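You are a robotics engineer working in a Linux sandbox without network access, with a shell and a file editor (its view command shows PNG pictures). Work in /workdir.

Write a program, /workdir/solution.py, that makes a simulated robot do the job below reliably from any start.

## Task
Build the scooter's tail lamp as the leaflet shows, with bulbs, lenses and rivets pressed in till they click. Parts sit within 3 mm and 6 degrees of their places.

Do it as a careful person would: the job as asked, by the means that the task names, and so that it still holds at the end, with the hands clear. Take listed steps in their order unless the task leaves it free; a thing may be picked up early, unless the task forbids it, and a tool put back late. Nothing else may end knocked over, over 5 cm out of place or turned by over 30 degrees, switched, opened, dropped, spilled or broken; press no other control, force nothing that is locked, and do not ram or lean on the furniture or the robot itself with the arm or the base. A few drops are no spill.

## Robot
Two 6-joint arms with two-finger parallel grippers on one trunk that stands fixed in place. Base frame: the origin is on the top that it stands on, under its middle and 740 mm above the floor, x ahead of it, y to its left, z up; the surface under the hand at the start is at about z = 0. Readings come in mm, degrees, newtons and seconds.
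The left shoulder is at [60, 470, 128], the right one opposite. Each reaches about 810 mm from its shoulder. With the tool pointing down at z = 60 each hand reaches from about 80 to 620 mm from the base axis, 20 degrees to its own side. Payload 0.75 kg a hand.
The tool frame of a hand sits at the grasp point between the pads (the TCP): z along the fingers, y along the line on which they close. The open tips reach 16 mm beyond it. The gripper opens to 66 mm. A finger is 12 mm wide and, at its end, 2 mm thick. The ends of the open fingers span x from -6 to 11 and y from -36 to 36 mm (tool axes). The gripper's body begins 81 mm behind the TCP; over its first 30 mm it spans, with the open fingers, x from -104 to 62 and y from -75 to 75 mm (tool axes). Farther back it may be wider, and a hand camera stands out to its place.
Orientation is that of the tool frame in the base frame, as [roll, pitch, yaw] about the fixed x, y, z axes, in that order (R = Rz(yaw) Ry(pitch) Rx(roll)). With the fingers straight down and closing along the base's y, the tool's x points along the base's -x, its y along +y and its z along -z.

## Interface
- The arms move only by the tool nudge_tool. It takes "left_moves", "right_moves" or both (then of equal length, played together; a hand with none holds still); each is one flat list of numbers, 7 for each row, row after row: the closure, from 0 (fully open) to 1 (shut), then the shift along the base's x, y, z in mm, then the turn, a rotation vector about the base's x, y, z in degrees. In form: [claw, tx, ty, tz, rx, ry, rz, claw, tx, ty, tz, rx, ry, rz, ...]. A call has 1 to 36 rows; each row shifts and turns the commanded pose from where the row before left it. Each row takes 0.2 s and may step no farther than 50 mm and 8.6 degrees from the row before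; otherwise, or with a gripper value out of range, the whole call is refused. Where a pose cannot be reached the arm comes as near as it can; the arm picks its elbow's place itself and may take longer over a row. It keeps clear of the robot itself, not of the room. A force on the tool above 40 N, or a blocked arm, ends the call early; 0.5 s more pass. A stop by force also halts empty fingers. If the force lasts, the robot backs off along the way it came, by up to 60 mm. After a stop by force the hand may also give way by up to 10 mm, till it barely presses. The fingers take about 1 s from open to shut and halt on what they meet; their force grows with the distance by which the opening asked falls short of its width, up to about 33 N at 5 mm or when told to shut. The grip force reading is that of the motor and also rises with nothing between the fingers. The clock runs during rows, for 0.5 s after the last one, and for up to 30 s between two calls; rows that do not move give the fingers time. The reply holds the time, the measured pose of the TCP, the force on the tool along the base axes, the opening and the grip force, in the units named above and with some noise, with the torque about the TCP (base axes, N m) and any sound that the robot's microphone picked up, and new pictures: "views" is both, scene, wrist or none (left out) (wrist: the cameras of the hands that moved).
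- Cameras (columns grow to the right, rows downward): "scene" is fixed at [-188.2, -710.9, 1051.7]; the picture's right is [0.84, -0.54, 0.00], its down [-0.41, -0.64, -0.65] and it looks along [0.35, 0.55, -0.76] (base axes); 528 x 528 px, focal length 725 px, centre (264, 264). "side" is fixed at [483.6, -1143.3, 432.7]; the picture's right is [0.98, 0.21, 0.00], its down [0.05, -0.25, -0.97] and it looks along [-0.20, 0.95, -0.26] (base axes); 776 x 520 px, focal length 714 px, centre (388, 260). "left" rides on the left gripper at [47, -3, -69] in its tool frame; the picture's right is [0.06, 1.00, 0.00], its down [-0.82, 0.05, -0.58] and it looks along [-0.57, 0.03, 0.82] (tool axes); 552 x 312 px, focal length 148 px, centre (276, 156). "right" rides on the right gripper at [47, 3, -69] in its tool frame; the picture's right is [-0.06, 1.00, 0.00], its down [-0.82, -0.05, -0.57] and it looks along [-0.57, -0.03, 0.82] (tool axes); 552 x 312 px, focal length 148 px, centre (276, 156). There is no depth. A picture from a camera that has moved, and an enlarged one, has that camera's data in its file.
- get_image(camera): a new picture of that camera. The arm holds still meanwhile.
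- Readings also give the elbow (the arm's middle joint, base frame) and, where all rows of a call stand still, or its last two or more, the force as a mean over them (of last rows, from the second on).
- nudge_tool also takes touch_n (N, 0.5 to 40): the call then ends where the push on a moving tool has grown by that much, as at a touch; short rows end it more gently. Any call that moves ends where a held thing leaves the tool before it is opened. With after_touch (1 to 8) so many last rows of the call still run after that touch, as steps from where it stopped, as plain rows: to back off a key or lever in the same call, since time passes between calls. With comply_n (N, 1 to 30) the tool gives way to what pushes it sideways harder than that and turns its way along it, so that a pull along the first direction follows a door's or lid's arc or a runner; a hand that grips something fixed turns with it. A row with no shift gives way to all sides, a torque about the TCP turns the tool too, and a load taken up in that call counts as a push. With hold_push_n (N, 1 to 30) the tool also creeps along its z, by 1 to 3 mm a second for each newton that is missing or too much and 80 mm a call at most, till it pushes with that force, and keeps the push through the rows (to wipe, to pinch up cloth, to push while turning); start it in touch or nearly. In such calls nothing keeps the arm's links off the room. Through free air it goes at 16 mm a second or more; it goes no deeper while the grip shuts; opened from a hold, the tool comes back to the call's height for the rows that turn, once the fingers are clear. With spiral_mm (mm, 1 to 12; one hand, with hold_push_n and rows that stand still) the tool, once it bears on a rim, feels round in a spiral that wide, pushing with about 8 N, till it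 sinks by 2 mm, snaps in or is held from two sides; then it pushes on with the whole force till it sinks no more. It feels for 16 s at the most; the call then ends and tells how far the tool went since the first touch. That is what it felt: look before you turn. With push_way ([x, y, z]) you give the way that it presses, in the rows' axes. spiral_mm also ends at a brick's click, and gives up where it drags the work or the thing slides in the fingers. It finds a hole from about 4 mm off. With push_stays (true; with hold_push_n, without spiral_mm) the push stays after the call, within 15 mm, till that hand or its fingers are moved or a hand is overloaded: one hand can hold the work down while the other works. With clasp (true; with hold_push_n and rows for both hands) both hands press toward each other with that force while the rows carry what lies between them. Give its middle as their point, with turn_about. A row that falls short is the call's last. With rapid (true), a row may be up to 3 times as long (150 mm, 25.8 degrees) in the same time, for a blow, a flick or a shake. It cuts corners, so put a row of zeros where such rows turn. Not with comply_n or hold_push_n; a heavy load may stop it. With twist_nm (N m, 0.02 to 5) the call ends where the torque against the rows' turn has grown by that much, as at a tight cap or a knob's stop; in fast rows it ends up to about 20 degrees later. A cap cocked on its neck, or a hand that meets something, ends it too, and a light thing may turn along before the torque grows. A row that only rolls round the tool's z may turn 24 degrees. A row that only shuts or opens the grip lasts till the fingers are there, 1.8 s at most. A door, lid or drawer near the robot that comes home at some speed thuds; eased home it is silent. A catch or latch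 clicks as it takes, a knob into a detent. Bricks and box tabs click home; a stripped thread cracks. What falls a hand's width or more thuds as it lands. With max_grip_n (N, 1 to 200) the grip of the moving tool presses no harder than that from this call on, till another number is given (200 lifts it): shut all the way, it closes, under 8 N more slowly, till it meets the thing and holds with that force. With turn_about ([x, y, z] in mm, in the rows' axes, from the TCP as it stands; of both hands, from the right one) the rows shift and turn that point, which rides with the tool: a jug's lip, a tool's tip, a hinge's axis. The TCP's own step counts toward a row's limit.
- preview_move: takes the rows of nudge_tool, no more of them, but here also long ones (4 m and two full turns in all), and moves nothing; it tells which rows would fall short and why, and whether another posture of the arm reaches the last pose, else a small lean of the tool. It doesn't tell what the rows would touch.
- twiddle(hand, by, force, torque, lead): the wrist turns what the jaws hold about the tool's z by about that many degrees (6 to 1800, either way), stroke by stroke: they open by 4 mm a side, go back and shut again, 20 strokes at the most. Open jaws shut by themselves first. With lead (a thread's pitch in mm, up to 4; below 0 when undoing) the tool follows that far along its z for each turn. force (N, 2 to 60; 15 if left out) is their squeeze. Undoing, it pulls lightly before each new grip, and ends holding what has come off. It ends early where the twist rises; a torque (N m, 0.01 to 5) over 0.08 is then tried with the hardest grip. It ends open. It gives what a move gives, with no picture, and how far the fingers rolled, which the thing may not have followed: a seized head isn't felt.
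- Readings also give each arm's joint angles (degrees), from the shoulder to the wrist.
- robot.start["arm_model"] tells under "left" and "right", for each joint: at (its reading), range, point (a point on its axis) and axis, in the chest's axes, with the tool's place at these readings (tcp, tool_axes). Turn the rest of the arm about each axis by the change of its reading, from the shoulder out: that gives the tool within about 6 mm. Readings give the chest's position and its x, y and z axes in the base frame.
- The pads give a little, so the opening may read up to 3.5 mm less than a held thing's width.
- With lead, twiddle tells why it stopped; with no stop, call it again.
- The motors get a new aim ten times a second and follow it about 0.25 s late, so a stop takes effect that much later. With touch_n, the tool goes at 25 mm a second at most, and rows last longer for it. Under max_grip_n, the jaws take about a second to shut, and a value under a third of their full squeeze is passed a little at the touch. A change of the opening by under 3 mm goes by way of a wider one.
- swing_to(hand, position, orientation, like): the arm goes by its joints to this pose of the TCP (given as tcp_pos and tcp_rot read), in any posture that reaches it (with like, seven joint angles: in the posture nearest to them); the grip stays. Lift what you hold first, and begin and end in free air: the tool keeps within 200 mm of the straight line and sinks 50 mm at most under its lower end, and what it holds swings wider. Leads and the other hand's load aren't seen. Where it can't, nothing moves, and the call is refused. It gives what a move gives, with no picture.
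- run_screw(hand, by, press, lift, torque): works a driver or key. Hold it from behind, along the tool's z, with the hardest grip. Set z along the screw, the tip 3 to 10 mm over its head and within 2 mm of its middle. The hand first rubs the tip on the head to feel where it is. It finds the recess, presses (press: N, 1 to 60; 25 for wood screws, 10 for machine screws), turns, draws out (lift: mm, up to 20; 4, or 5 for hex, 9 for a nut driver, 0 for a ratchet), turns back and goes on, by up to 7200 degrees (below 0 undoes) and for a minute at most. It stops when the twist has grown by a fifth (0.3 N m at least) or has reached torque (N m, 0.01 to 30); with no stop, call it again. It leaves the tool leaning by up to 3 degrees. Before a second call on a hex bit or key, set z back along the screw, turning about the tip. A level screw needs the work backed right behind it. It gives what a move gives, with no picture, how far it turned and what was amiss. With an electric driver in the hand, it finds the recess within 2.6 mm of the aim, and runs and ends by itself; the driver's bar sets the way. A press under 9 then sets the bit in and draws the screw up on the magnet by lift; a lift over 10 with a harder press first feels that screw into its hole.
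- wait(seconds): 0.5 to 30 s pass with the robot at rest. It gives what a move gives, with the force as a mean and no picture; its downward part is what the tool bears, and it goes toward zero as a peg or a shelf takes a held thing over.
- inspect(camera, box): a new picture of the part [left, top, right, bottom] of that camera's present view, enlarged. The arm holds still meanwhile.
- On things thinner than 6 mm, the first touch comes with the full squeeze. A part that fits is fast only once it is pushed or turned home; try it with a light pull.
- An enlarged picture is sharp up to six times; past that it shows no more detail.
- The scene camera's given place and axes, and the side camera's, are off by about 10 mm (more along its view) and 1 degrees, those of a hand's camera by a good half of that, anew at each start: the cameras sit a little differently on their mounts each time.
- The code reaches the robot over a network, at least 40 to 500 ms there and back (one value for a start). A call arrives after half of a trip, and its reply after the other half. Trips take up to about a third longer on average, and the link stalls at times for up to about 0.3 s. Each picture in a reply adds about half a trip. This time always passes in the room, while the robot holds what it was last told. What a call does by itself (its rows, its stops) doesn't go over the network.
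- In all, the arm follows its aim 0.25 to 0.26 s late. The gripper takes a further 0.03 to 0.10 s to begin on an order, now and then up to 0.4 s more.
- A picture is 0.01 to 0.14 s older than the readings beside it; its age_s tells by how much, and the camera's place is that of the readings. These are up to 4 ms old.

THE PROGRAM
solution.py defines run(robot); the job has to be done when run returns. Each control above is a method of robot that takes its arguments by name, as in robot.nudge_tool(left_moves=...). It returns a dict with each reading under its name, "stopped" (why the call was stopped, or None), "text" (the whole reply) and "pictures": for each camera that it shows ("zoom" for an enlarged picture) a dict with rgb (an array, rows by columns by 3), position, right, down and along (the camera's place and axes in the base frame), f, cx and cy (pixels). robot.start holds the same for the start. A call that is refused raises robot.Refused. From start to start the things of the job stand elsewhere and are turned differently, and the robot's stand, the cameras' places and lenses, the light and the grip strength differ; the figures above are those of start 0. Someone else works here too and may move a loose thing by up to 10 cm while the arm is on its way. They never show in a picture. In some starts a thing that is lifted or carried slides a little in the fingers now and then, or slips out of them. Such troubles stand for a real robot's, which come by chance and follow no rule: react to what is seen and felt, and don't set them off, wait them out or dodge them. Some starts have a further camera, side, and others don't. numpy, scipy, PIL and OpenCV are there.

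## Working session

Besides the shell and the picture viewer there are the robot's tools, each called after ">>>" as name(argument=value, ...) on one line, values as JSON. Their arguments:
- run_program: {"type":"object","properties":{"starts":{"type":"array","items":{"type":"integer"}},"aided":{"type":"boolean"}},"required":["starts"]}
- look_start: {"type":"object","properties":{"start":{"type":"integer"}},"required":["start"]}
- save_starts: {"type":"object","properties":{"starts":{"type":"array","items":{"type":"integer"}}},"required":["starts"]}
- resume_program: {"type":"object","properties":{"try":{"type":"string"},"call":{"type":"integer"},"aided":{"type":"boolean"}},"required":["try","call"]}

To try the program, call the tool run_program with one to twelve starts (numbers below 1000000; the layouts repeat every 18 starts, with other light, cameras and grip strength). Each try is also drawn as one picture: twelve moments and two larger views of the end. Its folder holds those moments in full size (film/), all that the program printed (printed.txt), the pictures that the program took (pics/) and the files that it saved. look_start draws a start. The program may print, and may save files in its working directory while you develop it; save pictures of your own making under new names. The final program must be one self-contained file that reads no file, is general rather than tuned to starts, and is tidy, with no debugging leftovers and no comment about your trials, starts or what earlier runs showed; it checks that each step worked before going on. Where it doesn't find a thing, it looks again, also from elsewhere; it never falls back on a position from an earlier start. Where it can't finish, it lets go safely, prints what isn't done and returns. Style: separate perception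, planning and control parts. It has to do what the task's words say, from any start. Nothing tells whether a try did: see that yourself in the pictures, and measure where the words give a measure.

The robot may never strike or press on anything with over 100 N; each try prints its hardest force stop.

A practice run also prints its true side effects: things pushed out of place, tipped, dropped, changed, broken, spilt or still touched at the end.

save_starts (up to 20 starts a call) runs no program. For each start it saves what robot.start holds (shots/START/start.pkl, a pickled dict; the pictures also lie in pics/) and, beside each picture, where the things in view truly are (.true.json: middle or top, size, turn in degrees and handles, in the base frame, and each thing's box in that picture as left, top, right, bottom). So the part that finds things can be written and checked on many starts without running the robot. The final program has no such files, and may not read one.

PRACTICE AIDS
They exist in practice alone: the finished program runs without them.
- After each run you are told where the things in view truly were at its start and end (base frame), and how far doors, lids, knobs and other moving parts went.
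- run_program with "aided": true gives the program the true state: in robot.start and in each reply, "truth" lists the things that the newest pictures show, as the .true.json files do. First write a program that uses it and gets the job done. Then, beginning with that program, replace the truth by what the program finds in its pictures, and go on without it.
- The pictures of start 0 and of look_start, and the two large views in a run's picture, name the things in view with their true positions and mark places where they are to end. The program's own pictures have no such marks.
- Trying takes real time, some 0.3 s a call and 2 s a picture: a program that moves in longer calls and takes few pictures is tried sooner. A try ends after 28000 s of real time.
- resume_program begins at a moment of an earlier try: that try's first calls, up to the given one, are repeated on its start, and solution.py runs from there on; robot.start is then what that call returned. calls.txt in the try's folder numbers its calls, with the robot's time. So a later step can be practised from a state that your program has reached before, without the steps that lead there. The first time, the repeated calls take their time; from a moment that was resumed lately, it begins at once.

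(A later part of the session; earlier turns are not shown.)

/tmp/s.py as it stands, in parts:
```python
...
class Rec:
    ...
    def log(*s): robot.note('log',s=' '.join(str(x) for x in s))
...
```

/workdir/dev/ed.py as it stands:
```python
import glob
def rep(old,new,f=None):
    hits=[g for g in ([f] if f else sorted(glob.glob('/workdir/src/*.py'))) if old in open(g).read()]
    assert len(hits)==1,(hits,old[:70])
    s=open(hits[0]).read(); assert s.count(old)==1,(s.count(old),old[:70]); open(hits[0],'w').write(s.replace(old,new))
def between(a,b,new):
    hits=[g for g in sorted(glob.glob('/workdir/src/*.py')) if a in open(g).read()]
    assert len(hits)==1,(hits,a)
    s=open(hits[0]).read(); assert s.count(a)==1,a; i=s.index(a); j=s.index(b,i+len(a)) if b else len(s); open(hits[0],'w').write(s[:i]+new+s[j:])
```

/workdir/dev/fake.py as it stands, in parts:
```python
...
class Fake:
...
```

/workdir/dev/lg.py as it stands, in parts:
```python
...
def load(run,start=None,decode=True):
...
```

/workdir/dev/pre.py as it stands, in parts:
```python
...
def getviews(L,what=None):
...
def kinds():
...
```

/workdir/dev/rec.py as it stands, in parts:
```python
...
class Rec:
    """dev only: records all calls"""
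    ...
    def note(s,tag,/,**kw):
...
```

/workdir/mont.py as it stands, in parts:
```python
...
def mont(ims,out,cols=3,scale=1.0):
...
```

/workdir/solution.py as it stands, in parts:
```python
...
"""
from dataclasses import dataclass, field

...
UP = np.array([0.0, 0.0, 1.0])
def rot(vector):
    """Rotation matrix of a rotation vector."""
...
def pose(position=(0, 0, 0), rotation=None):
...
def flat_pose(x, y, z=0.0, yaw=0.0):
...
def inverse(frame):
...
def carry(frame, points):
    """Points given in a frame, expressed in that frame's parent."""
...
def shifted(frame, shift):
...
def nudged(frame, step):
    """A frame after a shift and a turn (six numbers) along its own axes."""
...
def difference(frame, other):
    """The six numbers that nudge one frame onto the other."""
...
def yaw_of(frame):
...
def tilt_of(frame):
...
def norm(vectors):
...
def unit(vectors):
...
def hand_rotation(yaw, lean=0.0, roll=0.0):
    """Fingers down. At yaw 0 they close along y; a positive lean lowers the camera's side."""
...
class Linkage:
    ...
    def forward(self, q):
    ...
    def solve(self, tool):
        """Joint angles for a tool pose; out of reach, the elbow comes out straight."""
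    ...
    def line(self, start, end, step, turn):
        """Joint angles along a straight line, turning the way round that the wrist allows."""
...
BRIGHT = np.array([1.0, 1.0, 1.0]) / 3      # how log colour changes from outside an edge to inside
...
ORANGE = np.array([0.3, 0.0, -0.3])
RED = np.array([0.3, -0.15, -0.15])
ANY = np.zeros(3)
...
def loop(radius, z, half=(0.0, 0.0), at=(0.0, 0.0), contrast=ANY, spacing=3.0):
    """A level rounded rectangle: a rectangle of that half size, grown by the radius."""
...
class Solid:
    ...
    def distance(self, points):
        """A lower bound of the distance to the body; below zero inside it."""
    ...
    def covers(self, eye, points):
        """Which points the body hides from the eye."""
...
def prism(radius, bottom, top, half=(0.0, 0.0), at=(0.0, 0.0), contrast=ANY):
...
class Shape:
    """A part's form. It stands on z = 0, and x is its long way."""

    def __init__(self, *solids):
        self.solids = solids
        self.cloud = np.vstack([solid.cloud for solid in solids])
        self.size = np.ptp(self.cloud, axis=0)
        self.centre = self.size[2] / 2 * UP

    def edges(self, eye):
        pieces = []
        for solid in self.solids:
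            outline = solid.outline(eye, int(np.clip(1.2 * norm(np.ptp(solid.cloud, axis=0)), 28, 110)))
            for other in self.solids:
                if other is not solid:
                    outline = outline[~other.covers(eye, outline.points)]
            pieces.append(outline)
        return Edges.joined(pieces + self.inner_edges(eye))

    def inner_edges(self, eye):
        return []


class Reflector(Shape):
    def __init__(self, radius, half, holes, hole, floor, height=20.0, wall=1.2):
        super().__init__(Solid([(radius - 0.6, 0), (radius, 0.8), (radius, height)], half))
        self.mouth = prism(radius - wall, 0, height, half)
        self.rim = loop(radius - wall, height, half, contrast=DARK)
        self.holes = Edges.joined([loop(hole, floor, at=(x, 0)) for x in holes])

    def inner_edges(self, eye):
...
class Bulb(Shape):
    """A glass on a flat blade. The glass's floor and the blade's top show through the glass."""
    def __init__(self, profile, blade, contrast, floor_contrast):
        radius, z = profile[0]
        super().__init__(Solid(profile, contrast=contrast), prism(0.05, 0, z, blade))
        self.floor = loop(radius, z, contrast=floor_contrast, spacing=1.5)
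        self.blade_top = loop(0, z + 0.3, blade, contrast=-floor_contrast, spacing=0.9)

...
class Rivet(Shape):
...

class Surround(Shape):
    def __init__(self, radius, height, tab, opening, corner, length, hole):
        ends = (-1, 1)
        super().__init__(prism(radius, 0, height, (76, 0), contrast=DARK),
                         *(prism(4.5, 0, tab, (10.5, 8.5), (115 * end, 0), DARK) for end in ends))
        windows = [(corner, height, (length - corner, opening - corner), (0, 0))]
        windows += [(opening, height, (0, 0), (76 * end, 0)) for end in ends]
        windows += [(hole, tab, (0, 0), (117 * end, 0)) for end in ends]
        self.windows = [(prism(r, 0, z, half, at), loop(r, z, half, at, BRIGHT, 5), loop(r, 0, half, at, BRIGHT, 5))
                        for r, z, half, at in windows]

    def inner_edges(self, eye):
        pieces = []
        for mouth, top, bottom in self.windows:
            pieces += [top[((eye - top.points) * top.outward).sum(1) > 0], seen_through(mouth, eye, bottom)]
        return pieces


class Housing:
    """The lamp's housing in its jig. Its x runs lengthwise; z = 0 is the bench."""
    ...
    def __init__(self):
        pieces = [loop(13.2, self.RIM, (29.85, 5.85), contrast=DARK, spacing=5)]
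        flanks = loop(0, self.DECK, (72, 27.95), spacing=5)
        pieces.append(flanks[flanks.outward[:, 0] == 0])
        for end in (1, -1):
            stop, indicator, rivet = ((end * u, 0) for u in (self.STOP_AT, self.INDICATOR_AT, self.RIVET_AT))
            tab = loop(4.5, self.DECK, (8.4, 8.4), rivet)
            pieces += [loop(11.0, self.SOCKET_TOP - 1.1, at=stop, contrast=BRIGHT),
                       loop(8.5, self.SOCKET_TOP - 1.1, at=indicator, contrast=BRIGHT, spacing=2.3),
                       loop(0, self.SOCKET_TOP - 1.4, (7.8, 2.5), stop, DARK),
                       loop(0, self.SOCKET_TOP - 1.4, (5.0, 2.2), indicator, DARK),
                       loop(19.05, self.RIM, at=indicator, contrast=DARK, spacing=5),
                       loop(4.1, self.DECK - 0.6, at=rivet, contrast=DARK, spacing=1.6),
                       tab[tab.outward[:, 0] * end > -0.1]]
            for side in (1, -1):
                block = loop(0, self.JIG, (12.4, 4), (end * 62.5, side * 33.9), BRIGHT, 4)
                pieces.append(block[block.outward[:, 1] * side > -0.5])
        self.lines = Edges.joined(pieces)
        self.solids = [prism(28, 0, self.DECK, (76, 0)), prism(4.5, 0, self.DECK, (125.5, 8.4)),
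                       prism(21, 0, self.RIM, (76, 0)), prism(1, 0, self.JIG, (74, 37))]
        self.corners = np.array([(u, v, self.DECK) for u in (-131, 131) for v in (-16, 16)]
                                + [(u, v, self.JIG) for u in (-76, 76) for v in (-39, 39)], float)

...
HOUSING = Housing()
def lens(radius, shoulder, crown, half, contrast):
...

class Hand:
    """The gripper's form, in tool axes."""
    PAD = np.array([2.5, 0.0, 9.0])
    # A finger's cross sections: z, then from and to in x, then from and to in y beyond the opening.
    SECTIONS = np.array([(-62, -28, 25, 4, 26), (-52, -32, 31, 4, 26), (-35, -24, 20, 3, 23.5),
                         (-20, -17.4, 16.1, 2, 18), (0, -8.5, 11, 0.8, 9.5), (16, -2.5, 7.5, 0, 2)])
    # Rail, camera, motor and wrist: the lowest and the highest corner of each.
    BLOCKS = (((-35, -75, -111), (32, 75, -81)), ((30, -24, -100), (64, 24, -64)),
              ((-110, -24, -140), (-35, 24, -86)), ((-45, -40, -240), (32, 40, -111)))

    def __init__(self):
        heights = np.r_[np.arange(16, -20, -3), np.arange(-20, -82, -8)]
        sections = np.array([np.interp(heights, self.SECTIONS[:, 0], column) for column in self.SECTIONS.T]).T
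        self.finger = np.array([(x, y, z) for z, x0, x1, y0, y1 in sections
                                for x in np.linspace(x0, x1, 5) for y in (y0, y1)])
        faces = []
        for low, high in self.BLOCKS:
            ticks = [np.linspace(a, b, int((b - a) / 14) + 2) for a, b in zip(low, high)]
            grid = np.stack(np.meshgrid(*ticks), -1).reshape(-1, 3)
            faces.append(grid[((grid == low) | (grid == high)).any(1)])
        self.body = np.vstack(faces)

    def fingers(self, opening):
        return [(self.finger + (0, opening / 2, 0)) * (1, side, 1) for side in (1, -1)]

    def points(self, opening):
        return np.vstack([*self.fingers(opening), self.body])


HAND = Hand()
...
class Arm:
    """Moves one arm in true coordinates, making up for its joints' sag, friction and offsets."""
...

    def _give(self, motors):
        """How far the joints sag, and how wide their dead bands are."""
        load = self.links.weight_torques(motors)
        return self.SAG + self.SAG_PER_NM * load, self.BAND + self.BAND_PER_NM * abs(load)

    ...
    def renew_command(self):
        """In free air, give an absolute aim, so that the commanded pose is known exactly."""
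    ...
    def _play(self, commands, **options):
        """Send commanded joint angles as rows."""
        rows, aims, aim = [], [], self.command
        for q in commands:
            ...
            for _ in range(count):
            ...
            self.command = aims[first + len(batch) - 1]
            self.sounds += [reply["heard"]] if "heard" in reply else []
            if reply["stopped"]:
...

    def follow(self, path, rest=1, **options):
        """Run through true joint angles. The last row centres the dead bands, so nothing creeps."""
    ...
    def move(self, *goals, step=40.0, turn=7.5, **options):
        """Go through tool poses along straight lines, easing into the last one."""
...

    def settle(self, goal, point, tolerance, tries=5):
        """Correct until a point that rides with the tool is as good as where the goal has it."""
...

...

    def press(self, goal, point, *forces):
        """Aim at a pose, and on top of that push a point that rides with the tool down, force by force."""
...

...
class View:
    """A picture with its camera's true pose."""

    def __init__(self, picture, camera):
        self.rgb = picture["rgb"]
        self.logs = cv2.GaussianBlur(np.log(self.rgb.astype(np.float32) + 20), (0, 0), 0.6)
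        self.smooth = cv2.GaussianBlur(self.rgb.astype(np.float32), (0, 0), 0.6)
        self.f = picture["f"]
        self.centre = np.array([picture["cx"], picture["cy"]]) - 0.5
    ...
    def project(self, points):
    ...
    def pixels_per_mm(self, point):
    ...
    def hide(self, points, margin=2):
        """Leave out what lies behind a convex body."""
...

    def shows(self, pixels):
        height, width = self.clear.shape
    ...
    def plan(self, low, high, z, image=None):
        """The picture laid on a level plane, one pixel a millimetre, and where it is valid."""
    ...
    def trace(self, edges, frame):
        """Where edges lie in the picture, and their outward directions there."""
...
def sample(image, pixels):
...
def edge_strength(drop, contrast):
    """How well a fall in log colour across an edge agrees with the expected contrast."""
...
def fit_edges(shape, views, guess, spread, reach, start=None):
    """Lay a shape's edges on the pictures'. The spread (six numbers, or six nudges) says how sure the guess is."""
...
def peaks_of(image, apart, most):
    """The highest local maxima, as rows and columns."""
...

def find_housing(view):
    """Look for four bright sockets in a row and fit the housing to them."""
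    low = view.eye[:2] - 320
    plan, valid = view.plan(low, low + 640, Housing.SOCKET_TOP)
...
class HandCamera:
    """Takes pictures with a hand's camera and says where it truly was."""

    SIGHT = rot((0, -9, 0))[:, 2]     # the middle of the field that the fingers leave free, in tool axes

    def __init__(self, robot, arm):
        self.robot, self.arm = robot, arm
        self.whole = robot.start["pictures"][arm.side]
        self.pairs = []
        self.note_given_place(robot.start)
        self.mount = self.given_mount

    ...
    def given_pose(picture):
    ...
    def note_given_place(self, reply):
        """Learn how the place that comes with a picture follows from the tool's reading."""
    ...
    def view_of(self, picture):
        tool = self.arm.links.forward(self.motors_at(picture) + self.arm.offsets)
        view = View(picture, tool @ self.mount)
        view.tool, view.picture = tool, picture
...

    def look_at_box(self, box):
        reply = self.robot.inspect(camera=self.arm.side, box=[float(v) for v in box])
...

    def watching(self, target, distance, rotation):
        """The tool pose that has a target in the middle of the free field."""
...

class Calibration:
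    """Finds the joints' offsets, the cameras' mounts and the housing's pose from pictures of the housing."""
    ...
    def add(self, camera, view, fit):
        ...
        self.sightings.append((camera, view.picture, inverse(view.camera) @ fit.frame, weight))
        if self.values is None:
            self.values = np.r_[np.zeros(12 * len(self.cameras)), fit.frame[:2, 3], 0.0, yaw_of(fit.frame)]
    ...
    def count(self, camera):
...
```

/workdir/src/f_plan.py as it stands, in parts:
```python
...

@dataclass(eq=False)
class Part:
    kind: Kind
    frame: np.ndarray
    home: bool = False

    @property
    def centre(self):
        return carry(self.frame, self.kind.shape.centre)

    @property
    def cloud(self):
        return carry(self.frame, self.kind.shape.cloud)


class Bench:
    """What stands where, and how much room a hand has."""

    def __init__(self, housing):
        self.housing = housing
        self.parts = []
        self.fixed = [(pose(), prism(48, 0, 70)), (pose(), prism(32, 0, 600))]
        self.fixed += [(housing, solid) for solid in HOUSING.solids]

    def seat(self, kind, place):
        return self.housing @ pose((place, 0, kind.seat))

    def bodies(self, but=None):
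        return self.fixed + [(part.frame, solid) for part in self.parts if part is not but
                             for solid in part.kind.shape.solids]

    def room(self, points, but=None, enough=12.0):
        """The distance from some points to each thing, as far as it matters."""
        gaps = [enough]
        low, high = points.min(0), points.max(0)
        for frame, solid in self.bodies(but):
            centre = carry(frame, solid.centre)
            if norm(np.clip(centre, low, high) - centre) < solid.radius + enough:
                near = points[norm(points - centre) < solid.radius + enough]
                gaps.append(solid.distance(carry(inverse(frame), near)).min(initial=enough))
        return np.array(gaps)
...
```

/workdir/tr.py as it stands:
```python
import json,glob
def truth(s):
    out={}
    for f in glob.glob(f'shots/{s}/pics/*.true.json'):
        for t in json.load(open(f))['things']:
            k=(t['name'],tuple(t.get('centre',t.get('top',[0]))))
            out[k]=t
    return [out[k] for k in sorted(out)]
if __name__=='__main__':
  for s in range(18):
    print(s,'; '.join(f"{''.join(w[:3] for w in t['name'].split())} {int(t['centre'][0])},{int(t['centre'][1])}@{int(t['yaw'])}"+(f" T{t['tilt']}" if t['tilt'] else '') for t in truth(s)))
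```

```bash
cd /workdir && cat > /tmp/p.py <<'EOF'
from ed import *
between("@dataclass(eq=False)\nclass Kind:","class Hand:",'''@dataclass(eq=False)
class Kind:
    name: str
    shape: Shape
    colour: tuple         # ranges of log red/green, log green/blue and log brightness, against the housing's grey
    period: float         # it looks the same after this turn; 0 if it is round
    tips_at: float        # how high on it the fingertips go
    seat: float           # the height of its foot when it is home
    mouth: float          # the height of its foot when it begins to go in
    clicks: bool = True

    @property
    def width(self):
        return self.shape.size[1]

    @property
    def oblong(self):
        return self.shape.size[0] > 1.2 * self.width

    def resting(self, tip):
        """Its pose on the bench when tipped over by that angle."""
        turn = rot((tip, 0, 0))
        return pose(-turn @ self.shape.centre * (1, 1, 0) - (self.shape.cloud @ turn[2]).min() * UP, turn)


CHROME = ((-0.08, 0.1), (-0.08, 0.11), (-1.1, 0.7))
LONG_REFLECTOR = Kind("long reflector", Reflector(12, (30, 6), (-20, 20), hole=12.0), CHROME,
                      period=180, tips_at=11.0, seat=34.3, mouth=Housing.SOCKET_TOP, clicks=False)
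ROUND_REFLECTOR = Kind("round reflector", Reflector(18, (0, 0), (0,), hole=9.25), CHROME,
                       period=0, tips_at=11.0, seat=34.3, mouth=Housing.SOCKET_TOP, clicks=False)
CLEAR_BULB = Kind("clear bulb",
                  Bulb([(8.17, 10), (10, 14.7), (10, 31.4), (7.5, 38), (5.9, 39.65), (2, 40.95)],
                       (7.6, 2.37), ANY, BRIGHT),
                  ((-0.05, 0.06), (-0.05, 0.065), (-0.6, 0.4)),
                  period=180, tips_at=19.5, seat=35.8, mouth=Housing.SOCKET_TOP)
ORANGE_BULB = Kind("orange bulb",
                   Bulb([(6.14, 9.1), (7.5, 13.8), (7.5, 29.1), (5.74, 33.8), (4.85, 35), (1.5, 36)],
                        (4.93, 2.05), ORANGE, np.array([0.5, 0, 0])),
                   ((0.3, 0.75), (0.5, 2.2), (-1.4, 0.0)),
                   period=180, tips_at=19.5, seat=35.8, mouth=Housing.SOCKET_TOP)
RED_LENS = Kind("red lens", lens(16.2, 35.5, 4.0, (30.7, 6.6), RED), ((0.45, 2.2), (-0.1, 0.24), (-2.0, -0.7)),
                period=180, tips_at=17.0, seat=33.9, mouth=Housing.RIM)
ORANGE_LENS = Kind("orange lens", lens(23.0, 33.8, 15.0, (0, 0), ORANGE), ((0.35, 0.95), (0.45, 2.4), (-1.7, -0.2)),
                   period=0, tips_at=17.0, seat=33.9, mouth=Housing.RIM)
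SURROUND = Kind("surround", Surround(28.3, 13.0, 4.0, 24.1, 18.3, 48.3, 4.8), ((-0.1, 0.1), (-0.1, 0.12), (-3.0, -0.7)),
                period=180, tips_at=2.5, seat=34.2, mouth=71.0, clicks=False)
RIVET = Kind("rivet", Rivet(8, 13.9, 22.5, 24, 6.46, 3.83, 2.5), ((-0.06, 0.1), (0.035, 0.22), (-0.45, 0.8)),
             period=0, tips_at=15.5, seat=25.5, mouth=Housing.DECK)


''')
rep("def __init__(self, radius, half, holes, hole, floor, height=20.0, wall=1.2):","def __init__(self, radius, half, holes, hole, floor=2.5, height=19.8, wall=1.1):")
rep('''    """A part's form. It stands on z = 0, and x is its long way."""
''','''    """A part's form. It stands on z = 0, and x is its long way."""
    INSETS = (2.0, 4.0, 6.0)
''')
rep('''    def inner_edges(self, eye):
        return []
''','''    def inner_edges(self, eye):
        return []

    def skin(self, eye):
        """Points inside the outline, where the part shows its colour."""
        outline = self.solids[0].outline(eye, 60 // len(self.INSETS))
        return np.vstack([outline.points - inset * outline.outward for inset in self.INSETS])
''')
rep('''class Surround(Shape):
''','''class Surround(Shape):
    INSETS = (2.2,)

''')
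rep('''prism(1, 0, self.JIG, (74, 37))]
''','''prism(3, 0, 24, (14, 10), (4, 42)),
                       prism(1, 0, 13, (11, 8), (34, 53))]
        self.solids += [prism(1, 0, self.JIG, (12, 40), (62.5 * end, 0)) for end in (1, -1)]
        self.grey = np.array([(u, v, self.DECK) for u in (-125, -108, -50, 50, 108, 125) for v in (-8, 8)])
''')
rep('''    def __init__(self, picture, camera):
        self.rgb = picture["rgb"]
        self.logs = cv2.GaussianBlur(np.log(self.rgb.astype(np.float32) + 20), (0, 0), 0.6)
        self.smooth = cv2.GaussianBlur(self.rgb.astype(np.float32), (0, 0), 0.6)
''','''    def __init__(self, picture, camera, grey=0.0):
        self.rgb = picture["rgb"]
        self.smooth = cv2.GaussianBlur(self.rgb.astype(np.float32), (0, 0), 0.6)
        self.logs = np.log(self.smooth + 20) - np.float32(grey)
''')
rep('''    def shows(self, pixels):''','''    def without(self, bodies):
        view = copy.copy(self)
        view.clear = self.clear.copy()
        for frame, solid in bodies:
            points = carry(frame, solid.cloud)
            points = points[(points - self.eye) @ self.camera[:3, 2] > 5]
            if len(points):
                view.hide(points)
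        return view

    def shows(self, pixels):''')
rep("from dataclasses import","import copy\nfrom dataclasses import")
EOF
./py /tmp/p.py
cat > src/e_find.py <<'EOF'
@dataclass(eq=False)
class Part:
    kind: Kind
    frame: np.ndarray
    place: float = None                          # where along the housing it sits, once it is home
    tried: list = field(default_factory=list)    # tool poses from which taking it has failed

    @property
    def centre(self):
        return carry(self.frame, self.kind.shape.centre)

    @property
    def cloud(self):
        return carry(self.frame, self.kind.shape.cloud)

    @property
    def bodies(self):
        return [(self.frame, solid) for solid in self.kind.shape.solids]


def has_colour(logs, colour):
    tint = np.stack([logs[..., 0] - logs[..., 1], logs[..., 1] - logs[..., 2], logs.mean(-1)], -1)
    low, high = np.transpose(colour)
    return ((tint > low) & (tint < high)).all(-1)


def likeness(kind, views, frame):
    """From 0 to 1: how well the pictures' edges and colours agree with a part in that pose."""
    sharp, tinted, total = [], [], 1
    for view in views:
        eye = carry(inverse(frame), view.eye)
        edges, skin = kind.shape.edges(eye), view.project(carry(frame, kind.shape.skin(eye)))
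        pixels, normals = view.trace(edges, frame)
        normals = normals * max(1.0, 0.35 * view.pixels_per_mm(frame[:3, 3]))
        spots = pixels[:, None] + normals[:, None] * np.linspace(-1, 1, 5)[:, None]
        across, along = (sample(view.logs, spots - way[:, None]) - sample(view.logs, spots + way[:, None])
                         for way in (normals, normals[:, ::-1] * (1, -1)))
        strength = edge_strength(across, edges.contrast[:, None]) - 2 * abs(edge_strength(along, edges.contrast[:, None]))
        sharp += list(np.clip(strength.max(1) / 0.08, 0, 1)[view.shows(pixels)])
        tinted += list(has_colour(sample(view.logs, skin[None])[0], kind.colour)[view.shows(skin)])
        total = max(total, len(edges))
    if len(sharp) < 0.35 * total or not tinted:
        return 0.0
    return np.mean(sharp) * min(1.0, np.mean(tinted) / 0.8) * min(1.0, 0.5 + 0.6 * len(sharp) / total)


def spread_of(frame, about, sizes):
    """Nudges of a frame that stand for shifts and turns along the axes of another one."""
    local = inverse(frame) @ about
    return np.array([difference(pose(), local @ nudged(pose(), step / 1000) @ inverse(local)) * 1000
                     for step in np.diag(sizes)])


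class Scan:
    """Slides the parts' outlines over a picture that is laid on the bench."""
    LEVEL, TILE, BORDER, WAYS = 15.0, 48, 190, 12

    def __init__(self, view):
        self.view = view
        self.low = np.round(view.eye[:2]) - 600
        logs, valid = view.plan(self.low, self.low + 1200, self.LEVEL)
        left, top, width, height = cv2.boundingRect(valid.astype(np.uint8))
        crop = np.s_[top:top + max(height, 8), left:left + max(width, 8)]
        self.logs, self.valid, self.low = logs[crop], valid[crop], self.low + (top, left)
        slopes = np.gradient(cv2.GaussianBlur(self.logs, (0, 0), 0.6), axis=(0, 1))
        ways = [edge_strength(slopes[0] * np.cos(turn) + slopes[1] * np.sin(turn), ANY)
                for turn in np.arange(self.WAYS) * np.pi / self.WAYS]
        self.edges = [cv2.dilate(np.clip((ways[k] - 2.5 * ways[k - self.WAYS // 2]) / 0.03, 0, 1), np.ones((3, 3)))
                      for k in range(self.WAYS)]

    def candidates(self, kind, tip):
        """Likely poses of a kind of part, upright or tipped over by an angle, with their scores."""
        rest, tinted = kind.resting(tip), has_colour(self.logs, kind.colour) & self.valid
        reach = norm(carry(rest, kind.shape.cloud)[:, :2]).max()
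        solid = cv2.morphologyEx(tinted.astype(np.float32), cv2.MORPH_OPEN, np.ones((2, 2)))
        enough = cv2.boxFilter(solid, -1, (int(1.4 * reach),) * 2, normalize=False) > 0.3 * reach * kind.width
        maps = np.where(self.valid, self.edges + [tinted], 0.45).astype(np.float32)
        maps = np.pad(maps, [(0, 0)] + [(self.BORDER, self.BORDER + self.TILE)] * 2, constant_values=0.45)
        windows = np.lib.stride_tricks.sliding_window_view(maps, (self.TILE,) * 2, axis=(1, 2))
        yaws = np.arange(0, 360 if tip % 180 else 180 if kind.oblong else 1, np.clip(250 / reach, 2.5, 15))
        found = []
        for row in range(0, len(enough), self.TILE):
            for column in range(0, enough.shape[1], self.TILE):
                if not enough[row:row + self.TILE, column:column + self.TILE].any():
                    continue
                frames = [flat_pose(*(self.low + (row, column) + self.TILE // 2), 0, yaw) @ rest for yaw in yaws]
                scores = np.array([self._scores(kind.shape, frame, windows) for frame in frames])
                for i, j in peaks_of(np.maximum(scores.max(0) - 0.3, 0), 5, 3):
                    shift = (i - self.TILE // 2, j - self.TILE // 2, 0)
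                    found.append((scores[:, i, j].max(), shifted(frames[scores[:, i, j].argmax()], shift)))
        return found

    def _scores(self, shape, frame, windows):
        eye = self.view.eye

        def laid(points):
            rays = carry(frame, points) - eye
            return eye[:2] + rays[:, :2] * (self.LEVEL - eye[2]) / rays[:, 2:] - self.low

        def mean_of(layers, spots):
            spots = np.clip(np.round(spots).astype(int) + self.BORDER - self.TILE // 2,
                            0, np.array(windows.shape[1:3]) - 1)
            return windows[layers, spots[:, 0], spots[:, 1]].mean(0)

        local_eye = carry(inverse(frame), eye)
        edges = shape.edges(local_eye)
        spots = laid(edges.points)
        along = laid(edges.points + edges.along) - spots
        ways = np.round(np.arctan2(-along[:, 0], along[:, 1]) / np.pi * self.WAYS).astype(int) % self.WAYS
        return mean_of(ways, spots) * np.minimum(mean_of(-1, laid(shape.skin(local_eye))) / 0.8, 1)


def find_parts(views, known, wanted, tips):
    """The wanted kinds of part, as many of each as the list names, where no known body stands."""
    views = [view.without(known) for view in views]
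    scans, sightings = [Scan(view) for view in views], []
    for kind in dict.fromkeys(wanted):
        for tip in tips:
            spots = []
            for _, frame in sorted((c for scan in scans for c in scan.candidates(kind, tip)), key=lambda c: -c[0]):
                if len(spots) < 14 and all(norm(frame[:3, 3] - spot) > 8 for spot in spots):
                    spots.append(frame[:3, 3])
                    seeing = [view for view in views if view.shows(view.project(Part(kind, frame).cloud)).mean() > 0.3]
                    turn = 5 if kind.oblong or tip % 180 else 0.01
                    spread = spread_of(frame, pose(frame[:3, 3]), (3, 3, 2, 0.01, 0.01, turn))
                    frame = fit_edges(kind.shape, seeing, frame, spread, 3.0).frame
                    sightings.append((likeness(kind, seeing, frame), Part(kind, frame), seeing))
    parts = []
    for score, part, seeing in sorted(sightings, key=lambda s: -s[0] * s[1].kind.shape.size.prod() ** 0.1):
        others = [body for other in parts for body in other.bodies]
        part.score = score
        if (score > 0.4 and sum(other.kind is part.kind for other in parts) < wanted.count(part.kind)
                and likeness(part.kind, [view.without(others) for view in seeing], part.frame) > 0.4):
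            parts.append(part)
    return parts


def find_leaflets(views):
    """The sheets of paper that lean at the far side of the bench, as bodies."""
    paper, lean = ((-0.05, 0.1), (-0.03, 0.16), (-0.4, 0.8)), 20.0
    low, high = np.array([350, -620]), np.array([760, 620])
    votes = np.zeros(high - low)
    for view in views:
        logs, valid = view.plan(low, high, 0.0)
        votes += valid * (has_colour(logs, paper) - 0.5)
    sheets = cv2.morphologyEx((votes > 0).astype(np.uint8), cv2.MORPH_CLOSE, np.ones((4, 4)))
    sheets = cv2.morphologyEx(sheets, cv2.MORPH_OPEN, np.ones((5, 45)))
    bodies = []
    for contour in cv2.findContours(sheets, cv2.RETR_EXTERNAL, cv2.CHAIN_APPROX_SIMPLE)[0]:
        corners = cv2.approxPolyDP(cv2.convexHull(contour), 4, True)[:, 0, ::-1] + low
        sides = [(a, b) for a, b in zip(corners, np.roll(corners, -1, 0)) if (b - a)[1] > 2 * abs(b - a)[0]]
        if cv2.contourArea(contour) < 1200 or not sides:
            continue
        a, b = max(sides, key=lambda side: norm(side[1] - side[0]))
        foot = flat_pose(*(a + b) / 2, 0, np.degrees(np.arctan2(a[0] - b[0], b[1] - a[1])))
        bodies.append((foot @ pose(rotation=rot((0, lean, 0))), prism(1, 0, 285, (29, norm(b - a) / 2 + 4), (30, 0))))
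    return bodies


EOF
cat > /tmp/p.py <<'EOF'
from ed import *
s=open('/workdir/src/f_plan.py').read(); i=s.index("@dataclass(eq=False)\nclass Part"); j=s.index("class Bench"); open('/workdir/src/f_plan.py','w').write(s[:i]+s[j:])
EOF
./py /tmp/p.py
cat > dev/det.py <<'EOF'
from pre import *
from solution import *
from tr import truth
import os
KN=kinds()
def data(s):
    f=f'/tmp/sv{s}.pkl'
    if not os.path.exists(f):
        L=load(13,s); H=flat_pose(*[e['kw'] for e in L if e.get('tag')=='calres'][0]['values'][-4:]); wb={}
        ins=[e for e in L if e['name']=='inspect']
        for side,e in(('left',ins[1]),('right',ins[11])):
            p=e['r']['pictures']['zoom']; v=View(p,HandCamera.given_pose(p)); wb[side]=np.median(sample(v.logs,v.project(carry(find_housing(v).frame,HOUSING.grey))[None])[0],0)
        V=getviews(L,'survey'); pickle.dump((H,[(e['r']['pictures']['zoom'],v.camera,wb['right' if i<8 else 'left']) for i,(e,v) in enumerate(zip(ins[-13:],V))]),open(f,'wb'))
    H,D=pickle.load(open(f,'rb')); return H,[View(*d) for d in D]
if __name__=='__main__':
  for s in map(int,sys.argv[1:]):
    H,V=data(s); t0=time.time(); lf=find_leaflets(V); b=Bench(H); T=[t for t in truth(s%18) if t['name'] in KN]
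    known=[(pose(),prism(48,0,70))]+[(H,x) for x in HOUSING.solids]+lf+[(flat_pose(60,y),prism(105,0,80)) for y in(470,-470)]
    P=find_parts(V,known,[KN[t['name']] for t in T]*3,[0])
    print(s,round(time.time()-t0),[(f[:2,3].round().tolist(),round(yaw_of(f),1),round(x.half[1])) for f,x in lf]); good=[];bad=[]
    for p in P:
        m=[t for t in T if KN[t['name']] is p.kind and norm(p.centre-t['centre'])<10]
        if m: T.remove(m[0]); good.append(f"{p.kind.name[:2]+p.kind.name.split()[-1][0]} {p.score:.2f}"+(f" z{p.frame[2,3]:.0f}" if abs(p.frame[2,3])>2.5 else ''))
        else: bad.append(f"{p.kind.name} {p.score:.2f} {p.centre.round()}")
    print('  ',', '.join(good)); print('   FALSE',bad,'MISSED',[(t['name'],t['centre']) for t in T])
EOF
cat src/[a-f]_*.py > solution.py; ./py dev/det.py 19 22 27 28 > /tmp/a.txt & ./py dev/det.py 29 30 32 33; wait; cat /tmp/a.txt
```

```text
29 65 [([542.0, -462.0], np.float64(0.0), 30), ([547.0, -1.0], np.float64(3.0), 215)]
   rel 0.98 z-3, sus 0.87, ror 1.00, lor 0.79, rir 0.96, ror 0.77, orl 0.64, orl 0.61, rir 0.79, clb 0.58, orb 0.56, clb 0.46, orb 0.44
   FALSE [] MISSED []
30 63 [([604.0, -196.0], np.float64(0.5), 59), ([610.0, 161.0], np.float64(-8.2), 88), ([545.0, -42.0], np.float64(0.0), 212)]
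   rel 0.87, sus 0.86 z3, orl 0.87, lor 0.91, orl 0.79, ror 0.91, rir 1.00, ror 0.87, rir 0.90, clb 0.59, clb 0.56, orb 0.57, orb 0.48 z3
   FALSE [] MISSED []
32 45 [([620.0, -142.0], np.float64(3.0), 89), ([622.0, 232.0], np.float64(-6.2), 102), ([555.0, 26.0], np.float64(0.0), 214), ([546.0, -460.0], np.float64(0.0), 30)]
   orl 1.00 z-3, sus 0.92, lor 1.00, rel 0.78, orl 0.81, ror 0.93, rir 0.99, ror 0.83, rir 0.92, clb 0.70, clb 0.55, orb 0.54, orb 0.52
   FALSE [] MISSED []
33 46 [([632.0, 120.0], np.float64(2.8), 56), ([604.0, -76.0], np.float64(-4.6), 128), ([545.0, -458.0], np.float64(0.0), 32), ([546.0, -96.0], np.float64(-1.6), 214)]
   orl 0.91, orl 0.90, sus 0.83, rel 0.82, lor 0.85, ror 0.85, rir 0.95, ror 0.81, rir 0.91, clb 0.61, clb 0.60, orb 0.46, orb 0.45
   FALSE [] MISSED []
19 75 [([606.0, -98.0], np.float64(1.3), 157), ([547.0, -42.0], np.float64(-0.3), 213), ([545.0, -464.0], np.float64(0.0), 32)]
   rel 0.92, sus 0.93, orl 0.86, orl 0.85, lor 0.86, ror 0.86, ror 0.84, rir 0.95, rir 0.94, clb 0.64, clb 0.60, orb 0.58, orb 0.56
   FALSE [] MISSED []
22 63 [([622.0, 206.0], np.float64(3.2), 86), ([586.0, -36.0], np.float64(4.0), 113), ([538.0, -436.0], np.float64(0.0), 54), ([538.0, -12.0], np.float64(1.5), 215)]
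   ror 0.97, sus 0.79 z-4, lor 0.86, rel 0.70, ror 0.82, rir 0.95, orl 0.70, rir 0.91 z-4, orl 0.66 z-5, orb 0.63, clb 0.57, clb 0.55, orb 0.59
   FALSE [] MISSED []
27 57 [([570.0, -89.0], np.float64(3.1), 168), ([516.0, -77.0], np.float64(2.4), 183)]
   rel 0.87, sus 0.85 z3, orl 0.86, orl 0.83, ror 0.90, lor 0.79 z3, rir 0.92, ror 0.78 z3, rir 0.89 z3, clb 0.55, clb 0.53, orb 0.55
   FALSE ['rivet 0.42 [542. 124.  11.]'] MISSED [('orange indicator bulb', [278.0, -235.0, 27.0])]
28 45 [([632.0, 108.0], np.float64(3.5), 62), ([579.0, -174.0], np.float64(-0.7), 169), ([540.0, -462.0], np.float64(0.0), 30), ([524.0, -120.0], np.float64(0.8), 214)]
   sus 0.90, orl 0.89, orl 0.84, lor 0.82, ror 0.89, ror 0.85, rir 0.96, rel 0.65, rir 0.91, clb 0.70, orb 0.64, clb 0.57, orb 0.53
   FALSE [] MISSED []
```

```bash
cd /workdir && cat > /tmp/p.py <<'EOF'
from ed import *
rep('''        self.centre = self.size[2] / 2 * UP
''','''        self.centre = self.cloud[:, 2].max() / 2 * UP
        self.plain = self      # what can be seen of it from afar
''')
rep('''        self.floor = loop(radius''','''        self.plain = Shape(self.solids[0])
        self.floor = loop(radius''')
rep("self._scores(kind.shape, frame","self._scores(kind.shape.plain, frame")
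rep("frame = fit_edges(kind.shape, seeing","frame = fit_edges(kind.shape.plain, seeing")
rep("edges, skin = kind.shape.edges(eye)","edges, skin = kind.shape.plain.edges(eye)")
rep('''    votes = np.zeros(high - low)
''','''    sheets = np.zeros(high - low, np.uint8)
''')
rep("votes += valid * (has_colour(logs, paper) - 0.5)","sheets |= valid & has_colour(logs, paper)")
rep("cv2.morphologyEx((votes > 0).astype(np.uint8), cv2.MORPH_CLOSE, np.ones((4, 4)))","cv2.morphologyEx(sheets, cv2.MORPH_CLOSE, np.ones((7, 7)))")
EOF
./py /tmp/p.py; cat src/[a-f]_*.py > solution.py
cat > /tmp/t.py <<'EOF'
from det import *
ims=[]
for s in(19,22,27,28,29,30,32,33):
    H,V=data(s); lf=find_leaflets(V); print(s,[(f[:2,3].round().tolist(),float(round(yaw_of(f),1)),round(x.half[1])) for f,x in lf])
    F=max(lf,key=lambda b:b[1].half[1])[0]@pose(rotation=rot((0,-20,0))); best=[]
    y,z=np.meshgrid(np.arange(-200,200),np.arange(5,90))
    for lean in range(10,45):
      for dx in(-6,-3,0):
        P=carry(F@pose((dx,0,0),rot((0,lean,0))),np.dstack([0*y,y,z])); c=[]
        for i,j in((7,12),(0,7)):
            a,b=V[i].project(P),V[j].project(P); ok=V[i].shows(a)&V[j].shows(b)
            if ok.sum()>1500: c.append(np.corrcoef(sample(V[i].logs,a).mean(2)[ok],sample(V[j].logs,b).mean(2)[ok])[0,1])
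        best.append((round(float(np.mean(c)),2),lean,dx))
    print('   ',max(best))
    if s==27:
        for v in (V[7],V[12]):
            l,ok=v.plan((420,-330),(650,220),0); ims+=[v.plan((420,-330),(650,220),0,v.smooth)[0][...,::-1].astype(np.uint8),np.dstack([has_colour(l,((-0.05, 0.1), (-0.03, 0.16), (-0.4, 0.8)))&ok]*3).astype(np.uint8)*255]; print(l[100,100:460:60])
mont(ims,'v/a.png',2)
EOF
./py /tmp/t.py
```

```text
19 [([546.0, -39.0], -0.3, 216), ([544.0, -464.0], 0.0, 32)]
    (0.93, 30, -6)
22 [([537.0, -436.0], 0.0, 54), ([536.0, -12.0], 1.4, 216)]
    (0.81, 33, 0)
27 [([514.0, -44.0], 2.3, 217)]
    (0.98, 30, -6)
[[ 0.11  0.09  0.02]
 [-0.63 -0.61 -0.73]
 [ 0.02 -0.02 -0.07]
 [-0.01 -0.05 -0.11]
 [-0.01 -0.03 -0.1 ]
 [-0.11 -0.17 -0.28]]
[[-0.41 -0.35 -0.47]
 [-0.32 -0.3  -0.41]
 [ 0.24  0.2   0.14]
 [ 0.19  0.16  0.08]
 [ 0.29  0.27  0.2 ]
 [ 0.32  0.31  0.25]]
28 [([539.0, -462.0], 0.0, 30), ([523.0, -120.0], 0.8, 215), ([413.0, 284.0], -1.3, 49)]
    (0.96, 30, -3)
29 [([541.0, -462.0], 0.0, 30), ([544.0, -0.0], 2.7, 217)]
    (0.76, 26, 0)
30 [([544.0, -44.0], 0.1, 212)]
    (0.89, 24, 0)
32 [([554.0, 22.0], 0.1, 216), ([545.0, -460.0], 0.0, 30)]
    (0.97, 30, -6)
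33 [([544.0, -460.0], 0.0, 32), ([544.0, -97.0], -1.5, 214)]
    (0.98, 30, -3)
```

```bash
cd /workdir && cat > src/f_plan.py <<'EOF'
# =============================================================================
# Planning
# =============================================================================

CLEAR_HEIGHT = 58.0     # above every loose part


class Bench:
    """What stands where, and how much room a hand has."""

    def __init__(self, housing, arms):
        self.housing = housing
        self.parts = []
        self.leaflets = []
        self.fixed = [(housing, solid) for solid in HOUSING.solids]
        self.fixed += [(pose(), prism(50, 0, 45)), (pose(), prism(38, 0, 130, at=(-8, 0))),
                       (pose(), prism(30, 0, 600, at=(-40, 0)))]
        for arm in arms:
            foot = flat_pose(*arm.links.shoulder[:2])
            self.fixed += [(foot, prism(108, 0, 12)), (foot, prism(72, 0, 165))]

    def seat(self, kind, place):
        return self.housing @ pose((place, 0, kind.seat))

    def loose(self, kind):
        return [part for part in self.parts if part.kind is kind and part.place is None]

    def free_places(self, kind):
        taken = [part.place for part in self.parts if part.kind is kind]
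        return [place for place in kind.places if place not in taken]

    def missing(self):
        return [kind for kind in ORDER
                for _ in range(len(kind.places) - sum(part.kind is kind for part in self.parts))]

    def bodies(self, but=None):
        return self.fixed + self.leaflets + [body for part in self.parts if part is not but for body in part.bodies]

    def room(self, points, but=None, enough=12.0):
        """The distance from some points to the bench's top and to each thing, as far as it matters."""
        low, high = points.min(0), points.max(0)
        gaps = [min(enough, 2 * low[2])]
        for frame, solid in self.bodies(but):
            centre = carry(frame, solid.centre)
            if norm(np.clip(centre, low, high) - centre) < solid.radius + enough:
                near = points[norm(points - centre) < solid.radius + enough]
                gaps.append(solid.distance(carry(inverse(frame), near)).min(initial=enough))
        return np.array(gaps)

    def trespass(self, points):
        """How far low points reach toward the neighbouring jobs' things."""
        return max(0.0, abs(points[points[:, 2] < 90, 1] - self.housing[1, 3]).max(initial=0) - 335)


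@dataclass
class Grasp:
    arm: Arm
    hold: np.ndarray      # the tool's pose in the part's frame
    width: float          # of what lies between the fingers
    opening: float
    goal: np.ndarray      # where the part goes
    cost: float


def pose_cost(bench, arm, tool, opening, but):
    """How awkward a tool pose is; infinite if it is out of reach or in something's way."""
    margin = arm.links.margin(tool)
    if abs(tool[2, 1]) > 0.3 or margin < 3 or arm.links.margin(shifted(tool, 45 * UP)) < 0:
        return np.inf
    points = carry(tool, HAND.points(opening))
    room, q = bench.room(points, but), arm.links.solve(tool)
    if room.min() < 0.8:
        return np.inf
    posture = (max(0, 25 - margin) / 12) ** 2 + (q[3] / 40) ** 2 + (q[5] / 110) ** 2 + (tool[2, 1] / 0.1) ** 2
    return (12 / room - 1).sum() + bench.trespass(points) / 8 + posture


def holds_on(part):
    """Ways to hold a part as it stands or lies: tool poses in its frame, each with its awkwardness."""
    kind, tilt = part.kind, tilt_of(part.frame)
    yaws = np.arange(0, 360, 180 if kind.oblong else 15)
    if tilt < 45:
        leans = {lean: ((lean - 10) / 14) ** 2 for lean in (10, 0, 20, 30, -10, -20, 40)}
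    elif tilt < 135:
        yaws = np.degrees(np.arctan2(part.frame[2, 1], part.frame[2, 0])) + np.array([0, 180])
        leans = {side * lean: 2.0 for lean in (42, 48, 54, 60, 66, 80, 90, 100) for side in (1, -1)}
    else:
        leans = {side * lean: 2.0 for lean in (125, 140, 155) for side in (1, -1)}
    for lean, cost in leans.items():
        angle = np.radians(abs(lean))
        height = kind.tips_at + 7 * np.cos(angle) + 5 * np.sin(angle)
        if abs(lean) > 70:
            height = kind.shape.solids[0].centre[2]
        for along in np.array([0, 0.16, -0.16] if kind.oblong else [0]):
            for yaw in yaws:
                pad = pose((along * kind.shape.size[0], 0, height), hand_rotation(yaw, lean))
                tool = part.frame @ pad @ pose(-Hand.PAD)
                short = part.cloud[:, 2].min() + 2.0 - carry(tool, HAND.finger[:10])[:, 2].min()
                yield inverse(part.frame) @ shifted(tool, max(0, short) * UP), cost + 12 * abs(along)


def turns_of(kind, seated):
    """The turns about its own axis in which a part may end up."""
    return np.arange(0, 360, kind.period if kind.period and (seated or kind.oblong) else 15)


def plan_grasp(bench, arms, part, goal, seated=True, holds=None, width=None):
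    """The handiest way to take a part from where it is to a goal, or None."""
    width, best, put_costs = width or part.kind.width, None, {}
    goals = [goal @ flat_pose(0, 0, 0, turn) for turn in turns_of(part.kind, seated)]
    for hold, base in holds or holds_on(part):
        tool = part.frame @ hold
        base += 6 * sum(norm(difference(tool, failed)[3:]) < 25 for failed in part.tried)
        for arm in arms:
            if best and base > best.cost:
                continue
            take, opening = min((pose_cost(bench, arm, tool, opening, part) + 24 / (opening - width), opening)
                                for opening in np.minimum(width + np.array([14, 7]), Arm.OPENING))
            for turned in goals if base + take < (best.cost if best else np.inf) else []:
                key = arm.side, tuple(np.round(turned @ hold, 2).ravel())
                if key not in put_costs:
                    put_costs[key] = pose_cost(bench, arm, turned @ hold, width + 6, part)
                if base + take + put_costs[key] < (best.cost if best else np.inf):
                    best = Grasp(arm, hold, width, opening, turned, base + take + put_costs[key])
    return best


def free_spots(bench, part, tip):
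    """Poses on a clear piece of the bench, where the arms reach well, for a part tipped by that angle."""
    middle = bench.housing[:2, 3] * (1, 0)
    spots = [np.array([x, y]) for x in range(130, 441, 30) for y in range(-150, 151, 30)]
    yaws = range(0, 360, 45) if tip else (90,)
    for x, y in sorted(spots, key=lambda spot: norm((spot - middle) * (0.5, 1))):
        for yaw in yaws:
            frame = flat_pose(x, y, 0, yaw) @ part.kind.resting(tip)
            if bench.room(carry(frame, part.kind.shape.bulk), part, 25.0)[1:].min(initial=25.0) > 24:
                yield frame


def plan_shift(bench, arms, part, seat):
    """A way to put a part down elsewhere, so that it can be taken to its seat from there."""
    tilt = tilt_of(part.frame)
    if part.kind.oblong and tilt > 45:
        return None
    for spot in itertools.islice(free_spots(bench, part, 0 if tilt < 45 else 90), 24):
        if plan_grasp(bench, arms, Part(part.kind, spot), seat):
            grasp = plan_grasp(bench, arms, part, spot, False)
            if not grasp and part.kind is SURROUND:
                walls = [(pose((0, side * 26.2, 11.5), hand_rotation(yaw, lean)) @ pose(-Hand.PAD), abs(lean) / 10)
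                         for side in (1, -1) for yaw in (0, 180) for lean in (0, 15, 30)]
                grasp = plan_grasp(bench, arms, part, spot, False, walls, 4.2)
            if grasp:
                return grasp
    return None


def plan_put(bench, arm, part, held, goal, width, seated):
    """The turn of a goal that suits a part as it really lies in the hand, or None."""
    goals = [goal @ flat_pose(0, 0, 0, turn) for turn in turns_of(part.kind, seated)]
    costs = [pose_cost(bench, arm, shifted(turned, 2.5 * UP) @ inverse(held), width + 4, part) for turned in goals]
    return goals[np.argmin(costs)] if min(costs) < np.inf else None


def choose_part(bench, arms, kind):
    """Which loose part goes next, and to which place; twins are shared out so that both go easily."""
    parts, places = bench.loose(kind), bench.free_places(kind)
    costs = {}
    for part, place in itertools.product(parts, places):
        if norm((part.centre - bench.seat(kind, place)[:3, 3])[:2]) < 12:
            return part, place
        grasp = plan_grasp(bench, arms, part, bench.seat(kind, place)) if len(places) > 1 else None
        costs[part, place] = grasp.cost if grasp else 100.0
    sharings = [list(zip(parts, order)) for order in itertools.permutations(places)]
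    return min(min(sharings, key=lambda pairs: sum(costs[pair] for pair in pairs)), key=costs.get)


def raised(tool, points, height):
    """A tool pose, lifted till the points that ride with it are all above a height."""
    return shifted(tool, max(0.0, height - carry(tool, points)[:, 2].min()) * UP)


def plan_route(bench, arm, goal, points, but=None):
    """Tool poses that lead up, across and down to a goal, as low as is safe."""
    start, routes = arm.tool, []
    sweep = norm((carry(goal, points) - carry(start, points))[:, :2]).max()
    for height in ((0.0,) if sweep < 25 else ()) + (CLEAR_HEIGHT, 75, 100, 140, 200):
        ends = [raised(tool, points, height) for tool in (start, goal)]
        room = min(bench.room(carry(arm.links.forward(q), points), but, 15.0).min()
                   for q in arm.links.line(*ends, 14.0, 8.0))
        beyond_reach = max(0.0, -min(arm.links.margin(end) for end in ends) - 6)
        routes.append((room - 2 * beyond_reach, ends + [goal]))
        if routes[-1][0] > min(14.0, 2 + sweep / 5):
            break
    return max(routes, key=lambda route: route[0])[1]


def plan_view(bench, camera, spot, distance=330.0, yaw=0.0):
    """A tool pose from which a camera looks down on a spot as steeply as it can, and its slant."""
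    arm, target = camera.arm, np.r_[spot[:2], 0.0]
    axis = unit(np.cross(target - arm.links.shoulder, UP))
    for slant in range(0, 55, 3):
        tool = camera.watching(target, distance, rot(axis * slant) @ hand_rotation(yaw, -6), ahead=6)
        if arm.links.margin(tool) > 3 and bench.room(carry(tool, HAND.points(Arm.OPENING)), None, 25.0).min() > 20:
            return tool, slant
    return None, np.inf


EOF
cat >> src/e_find.py <<'EOF'
class PartlyHidden:
    """A shape less those of its edges that other bodies hide."""

    def __init__(self, shape, frame, bodies):
        self.shape = shape
        self.bodies = [(inverse(where) @ frame, solid) for where, solid in bodies
                       if solid.distance(carry(inverse(where) @ frame, shape.bulk)).min() < 50]

    def edges(self, eye):
        edges = self.shape.edges(eye)
        for into, solid in self.bodies:
            edges = edges[~solid.covers(carry(into, eye), carry(into, edges.points + 0.5 * UP))]
        return edges


def best_fit(shape, view, guess, spread, reach, starts, good=0.7):
    """Fit from one start after another, till one is good."""
    best = None
    for start in [guess] + starts:
        fit = fit_edges(shape, [view], guess, spread, reach, start)
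        if best is None or fit.support * min(1, fit.shown / 0.3) > best.support:
            best = fit
        if best.support > good:
            break
    return best


def with_blade(shape, view, frame, spread):
    """Fit a bulb whose turn about its own axis is not known."""
    spread = np.vstack([spread, (0, 0, 0, 0, 0, 12)])
    fits = [fit_edges(shape, [view], frame @ flat_pose(0, 0, 0, turn), spread, 1.2) for turn in range(0, 180, 15)]
    return max(fits, key=lambda fit: fit.support)


def locate(part, view, bodies):
    """A loose part's pose in a close picture, or None if it is not there."""
    kind, frame = part.kind, part.frame
    shape = PartlyHidden(kind.shape.plain, frame, bodies)
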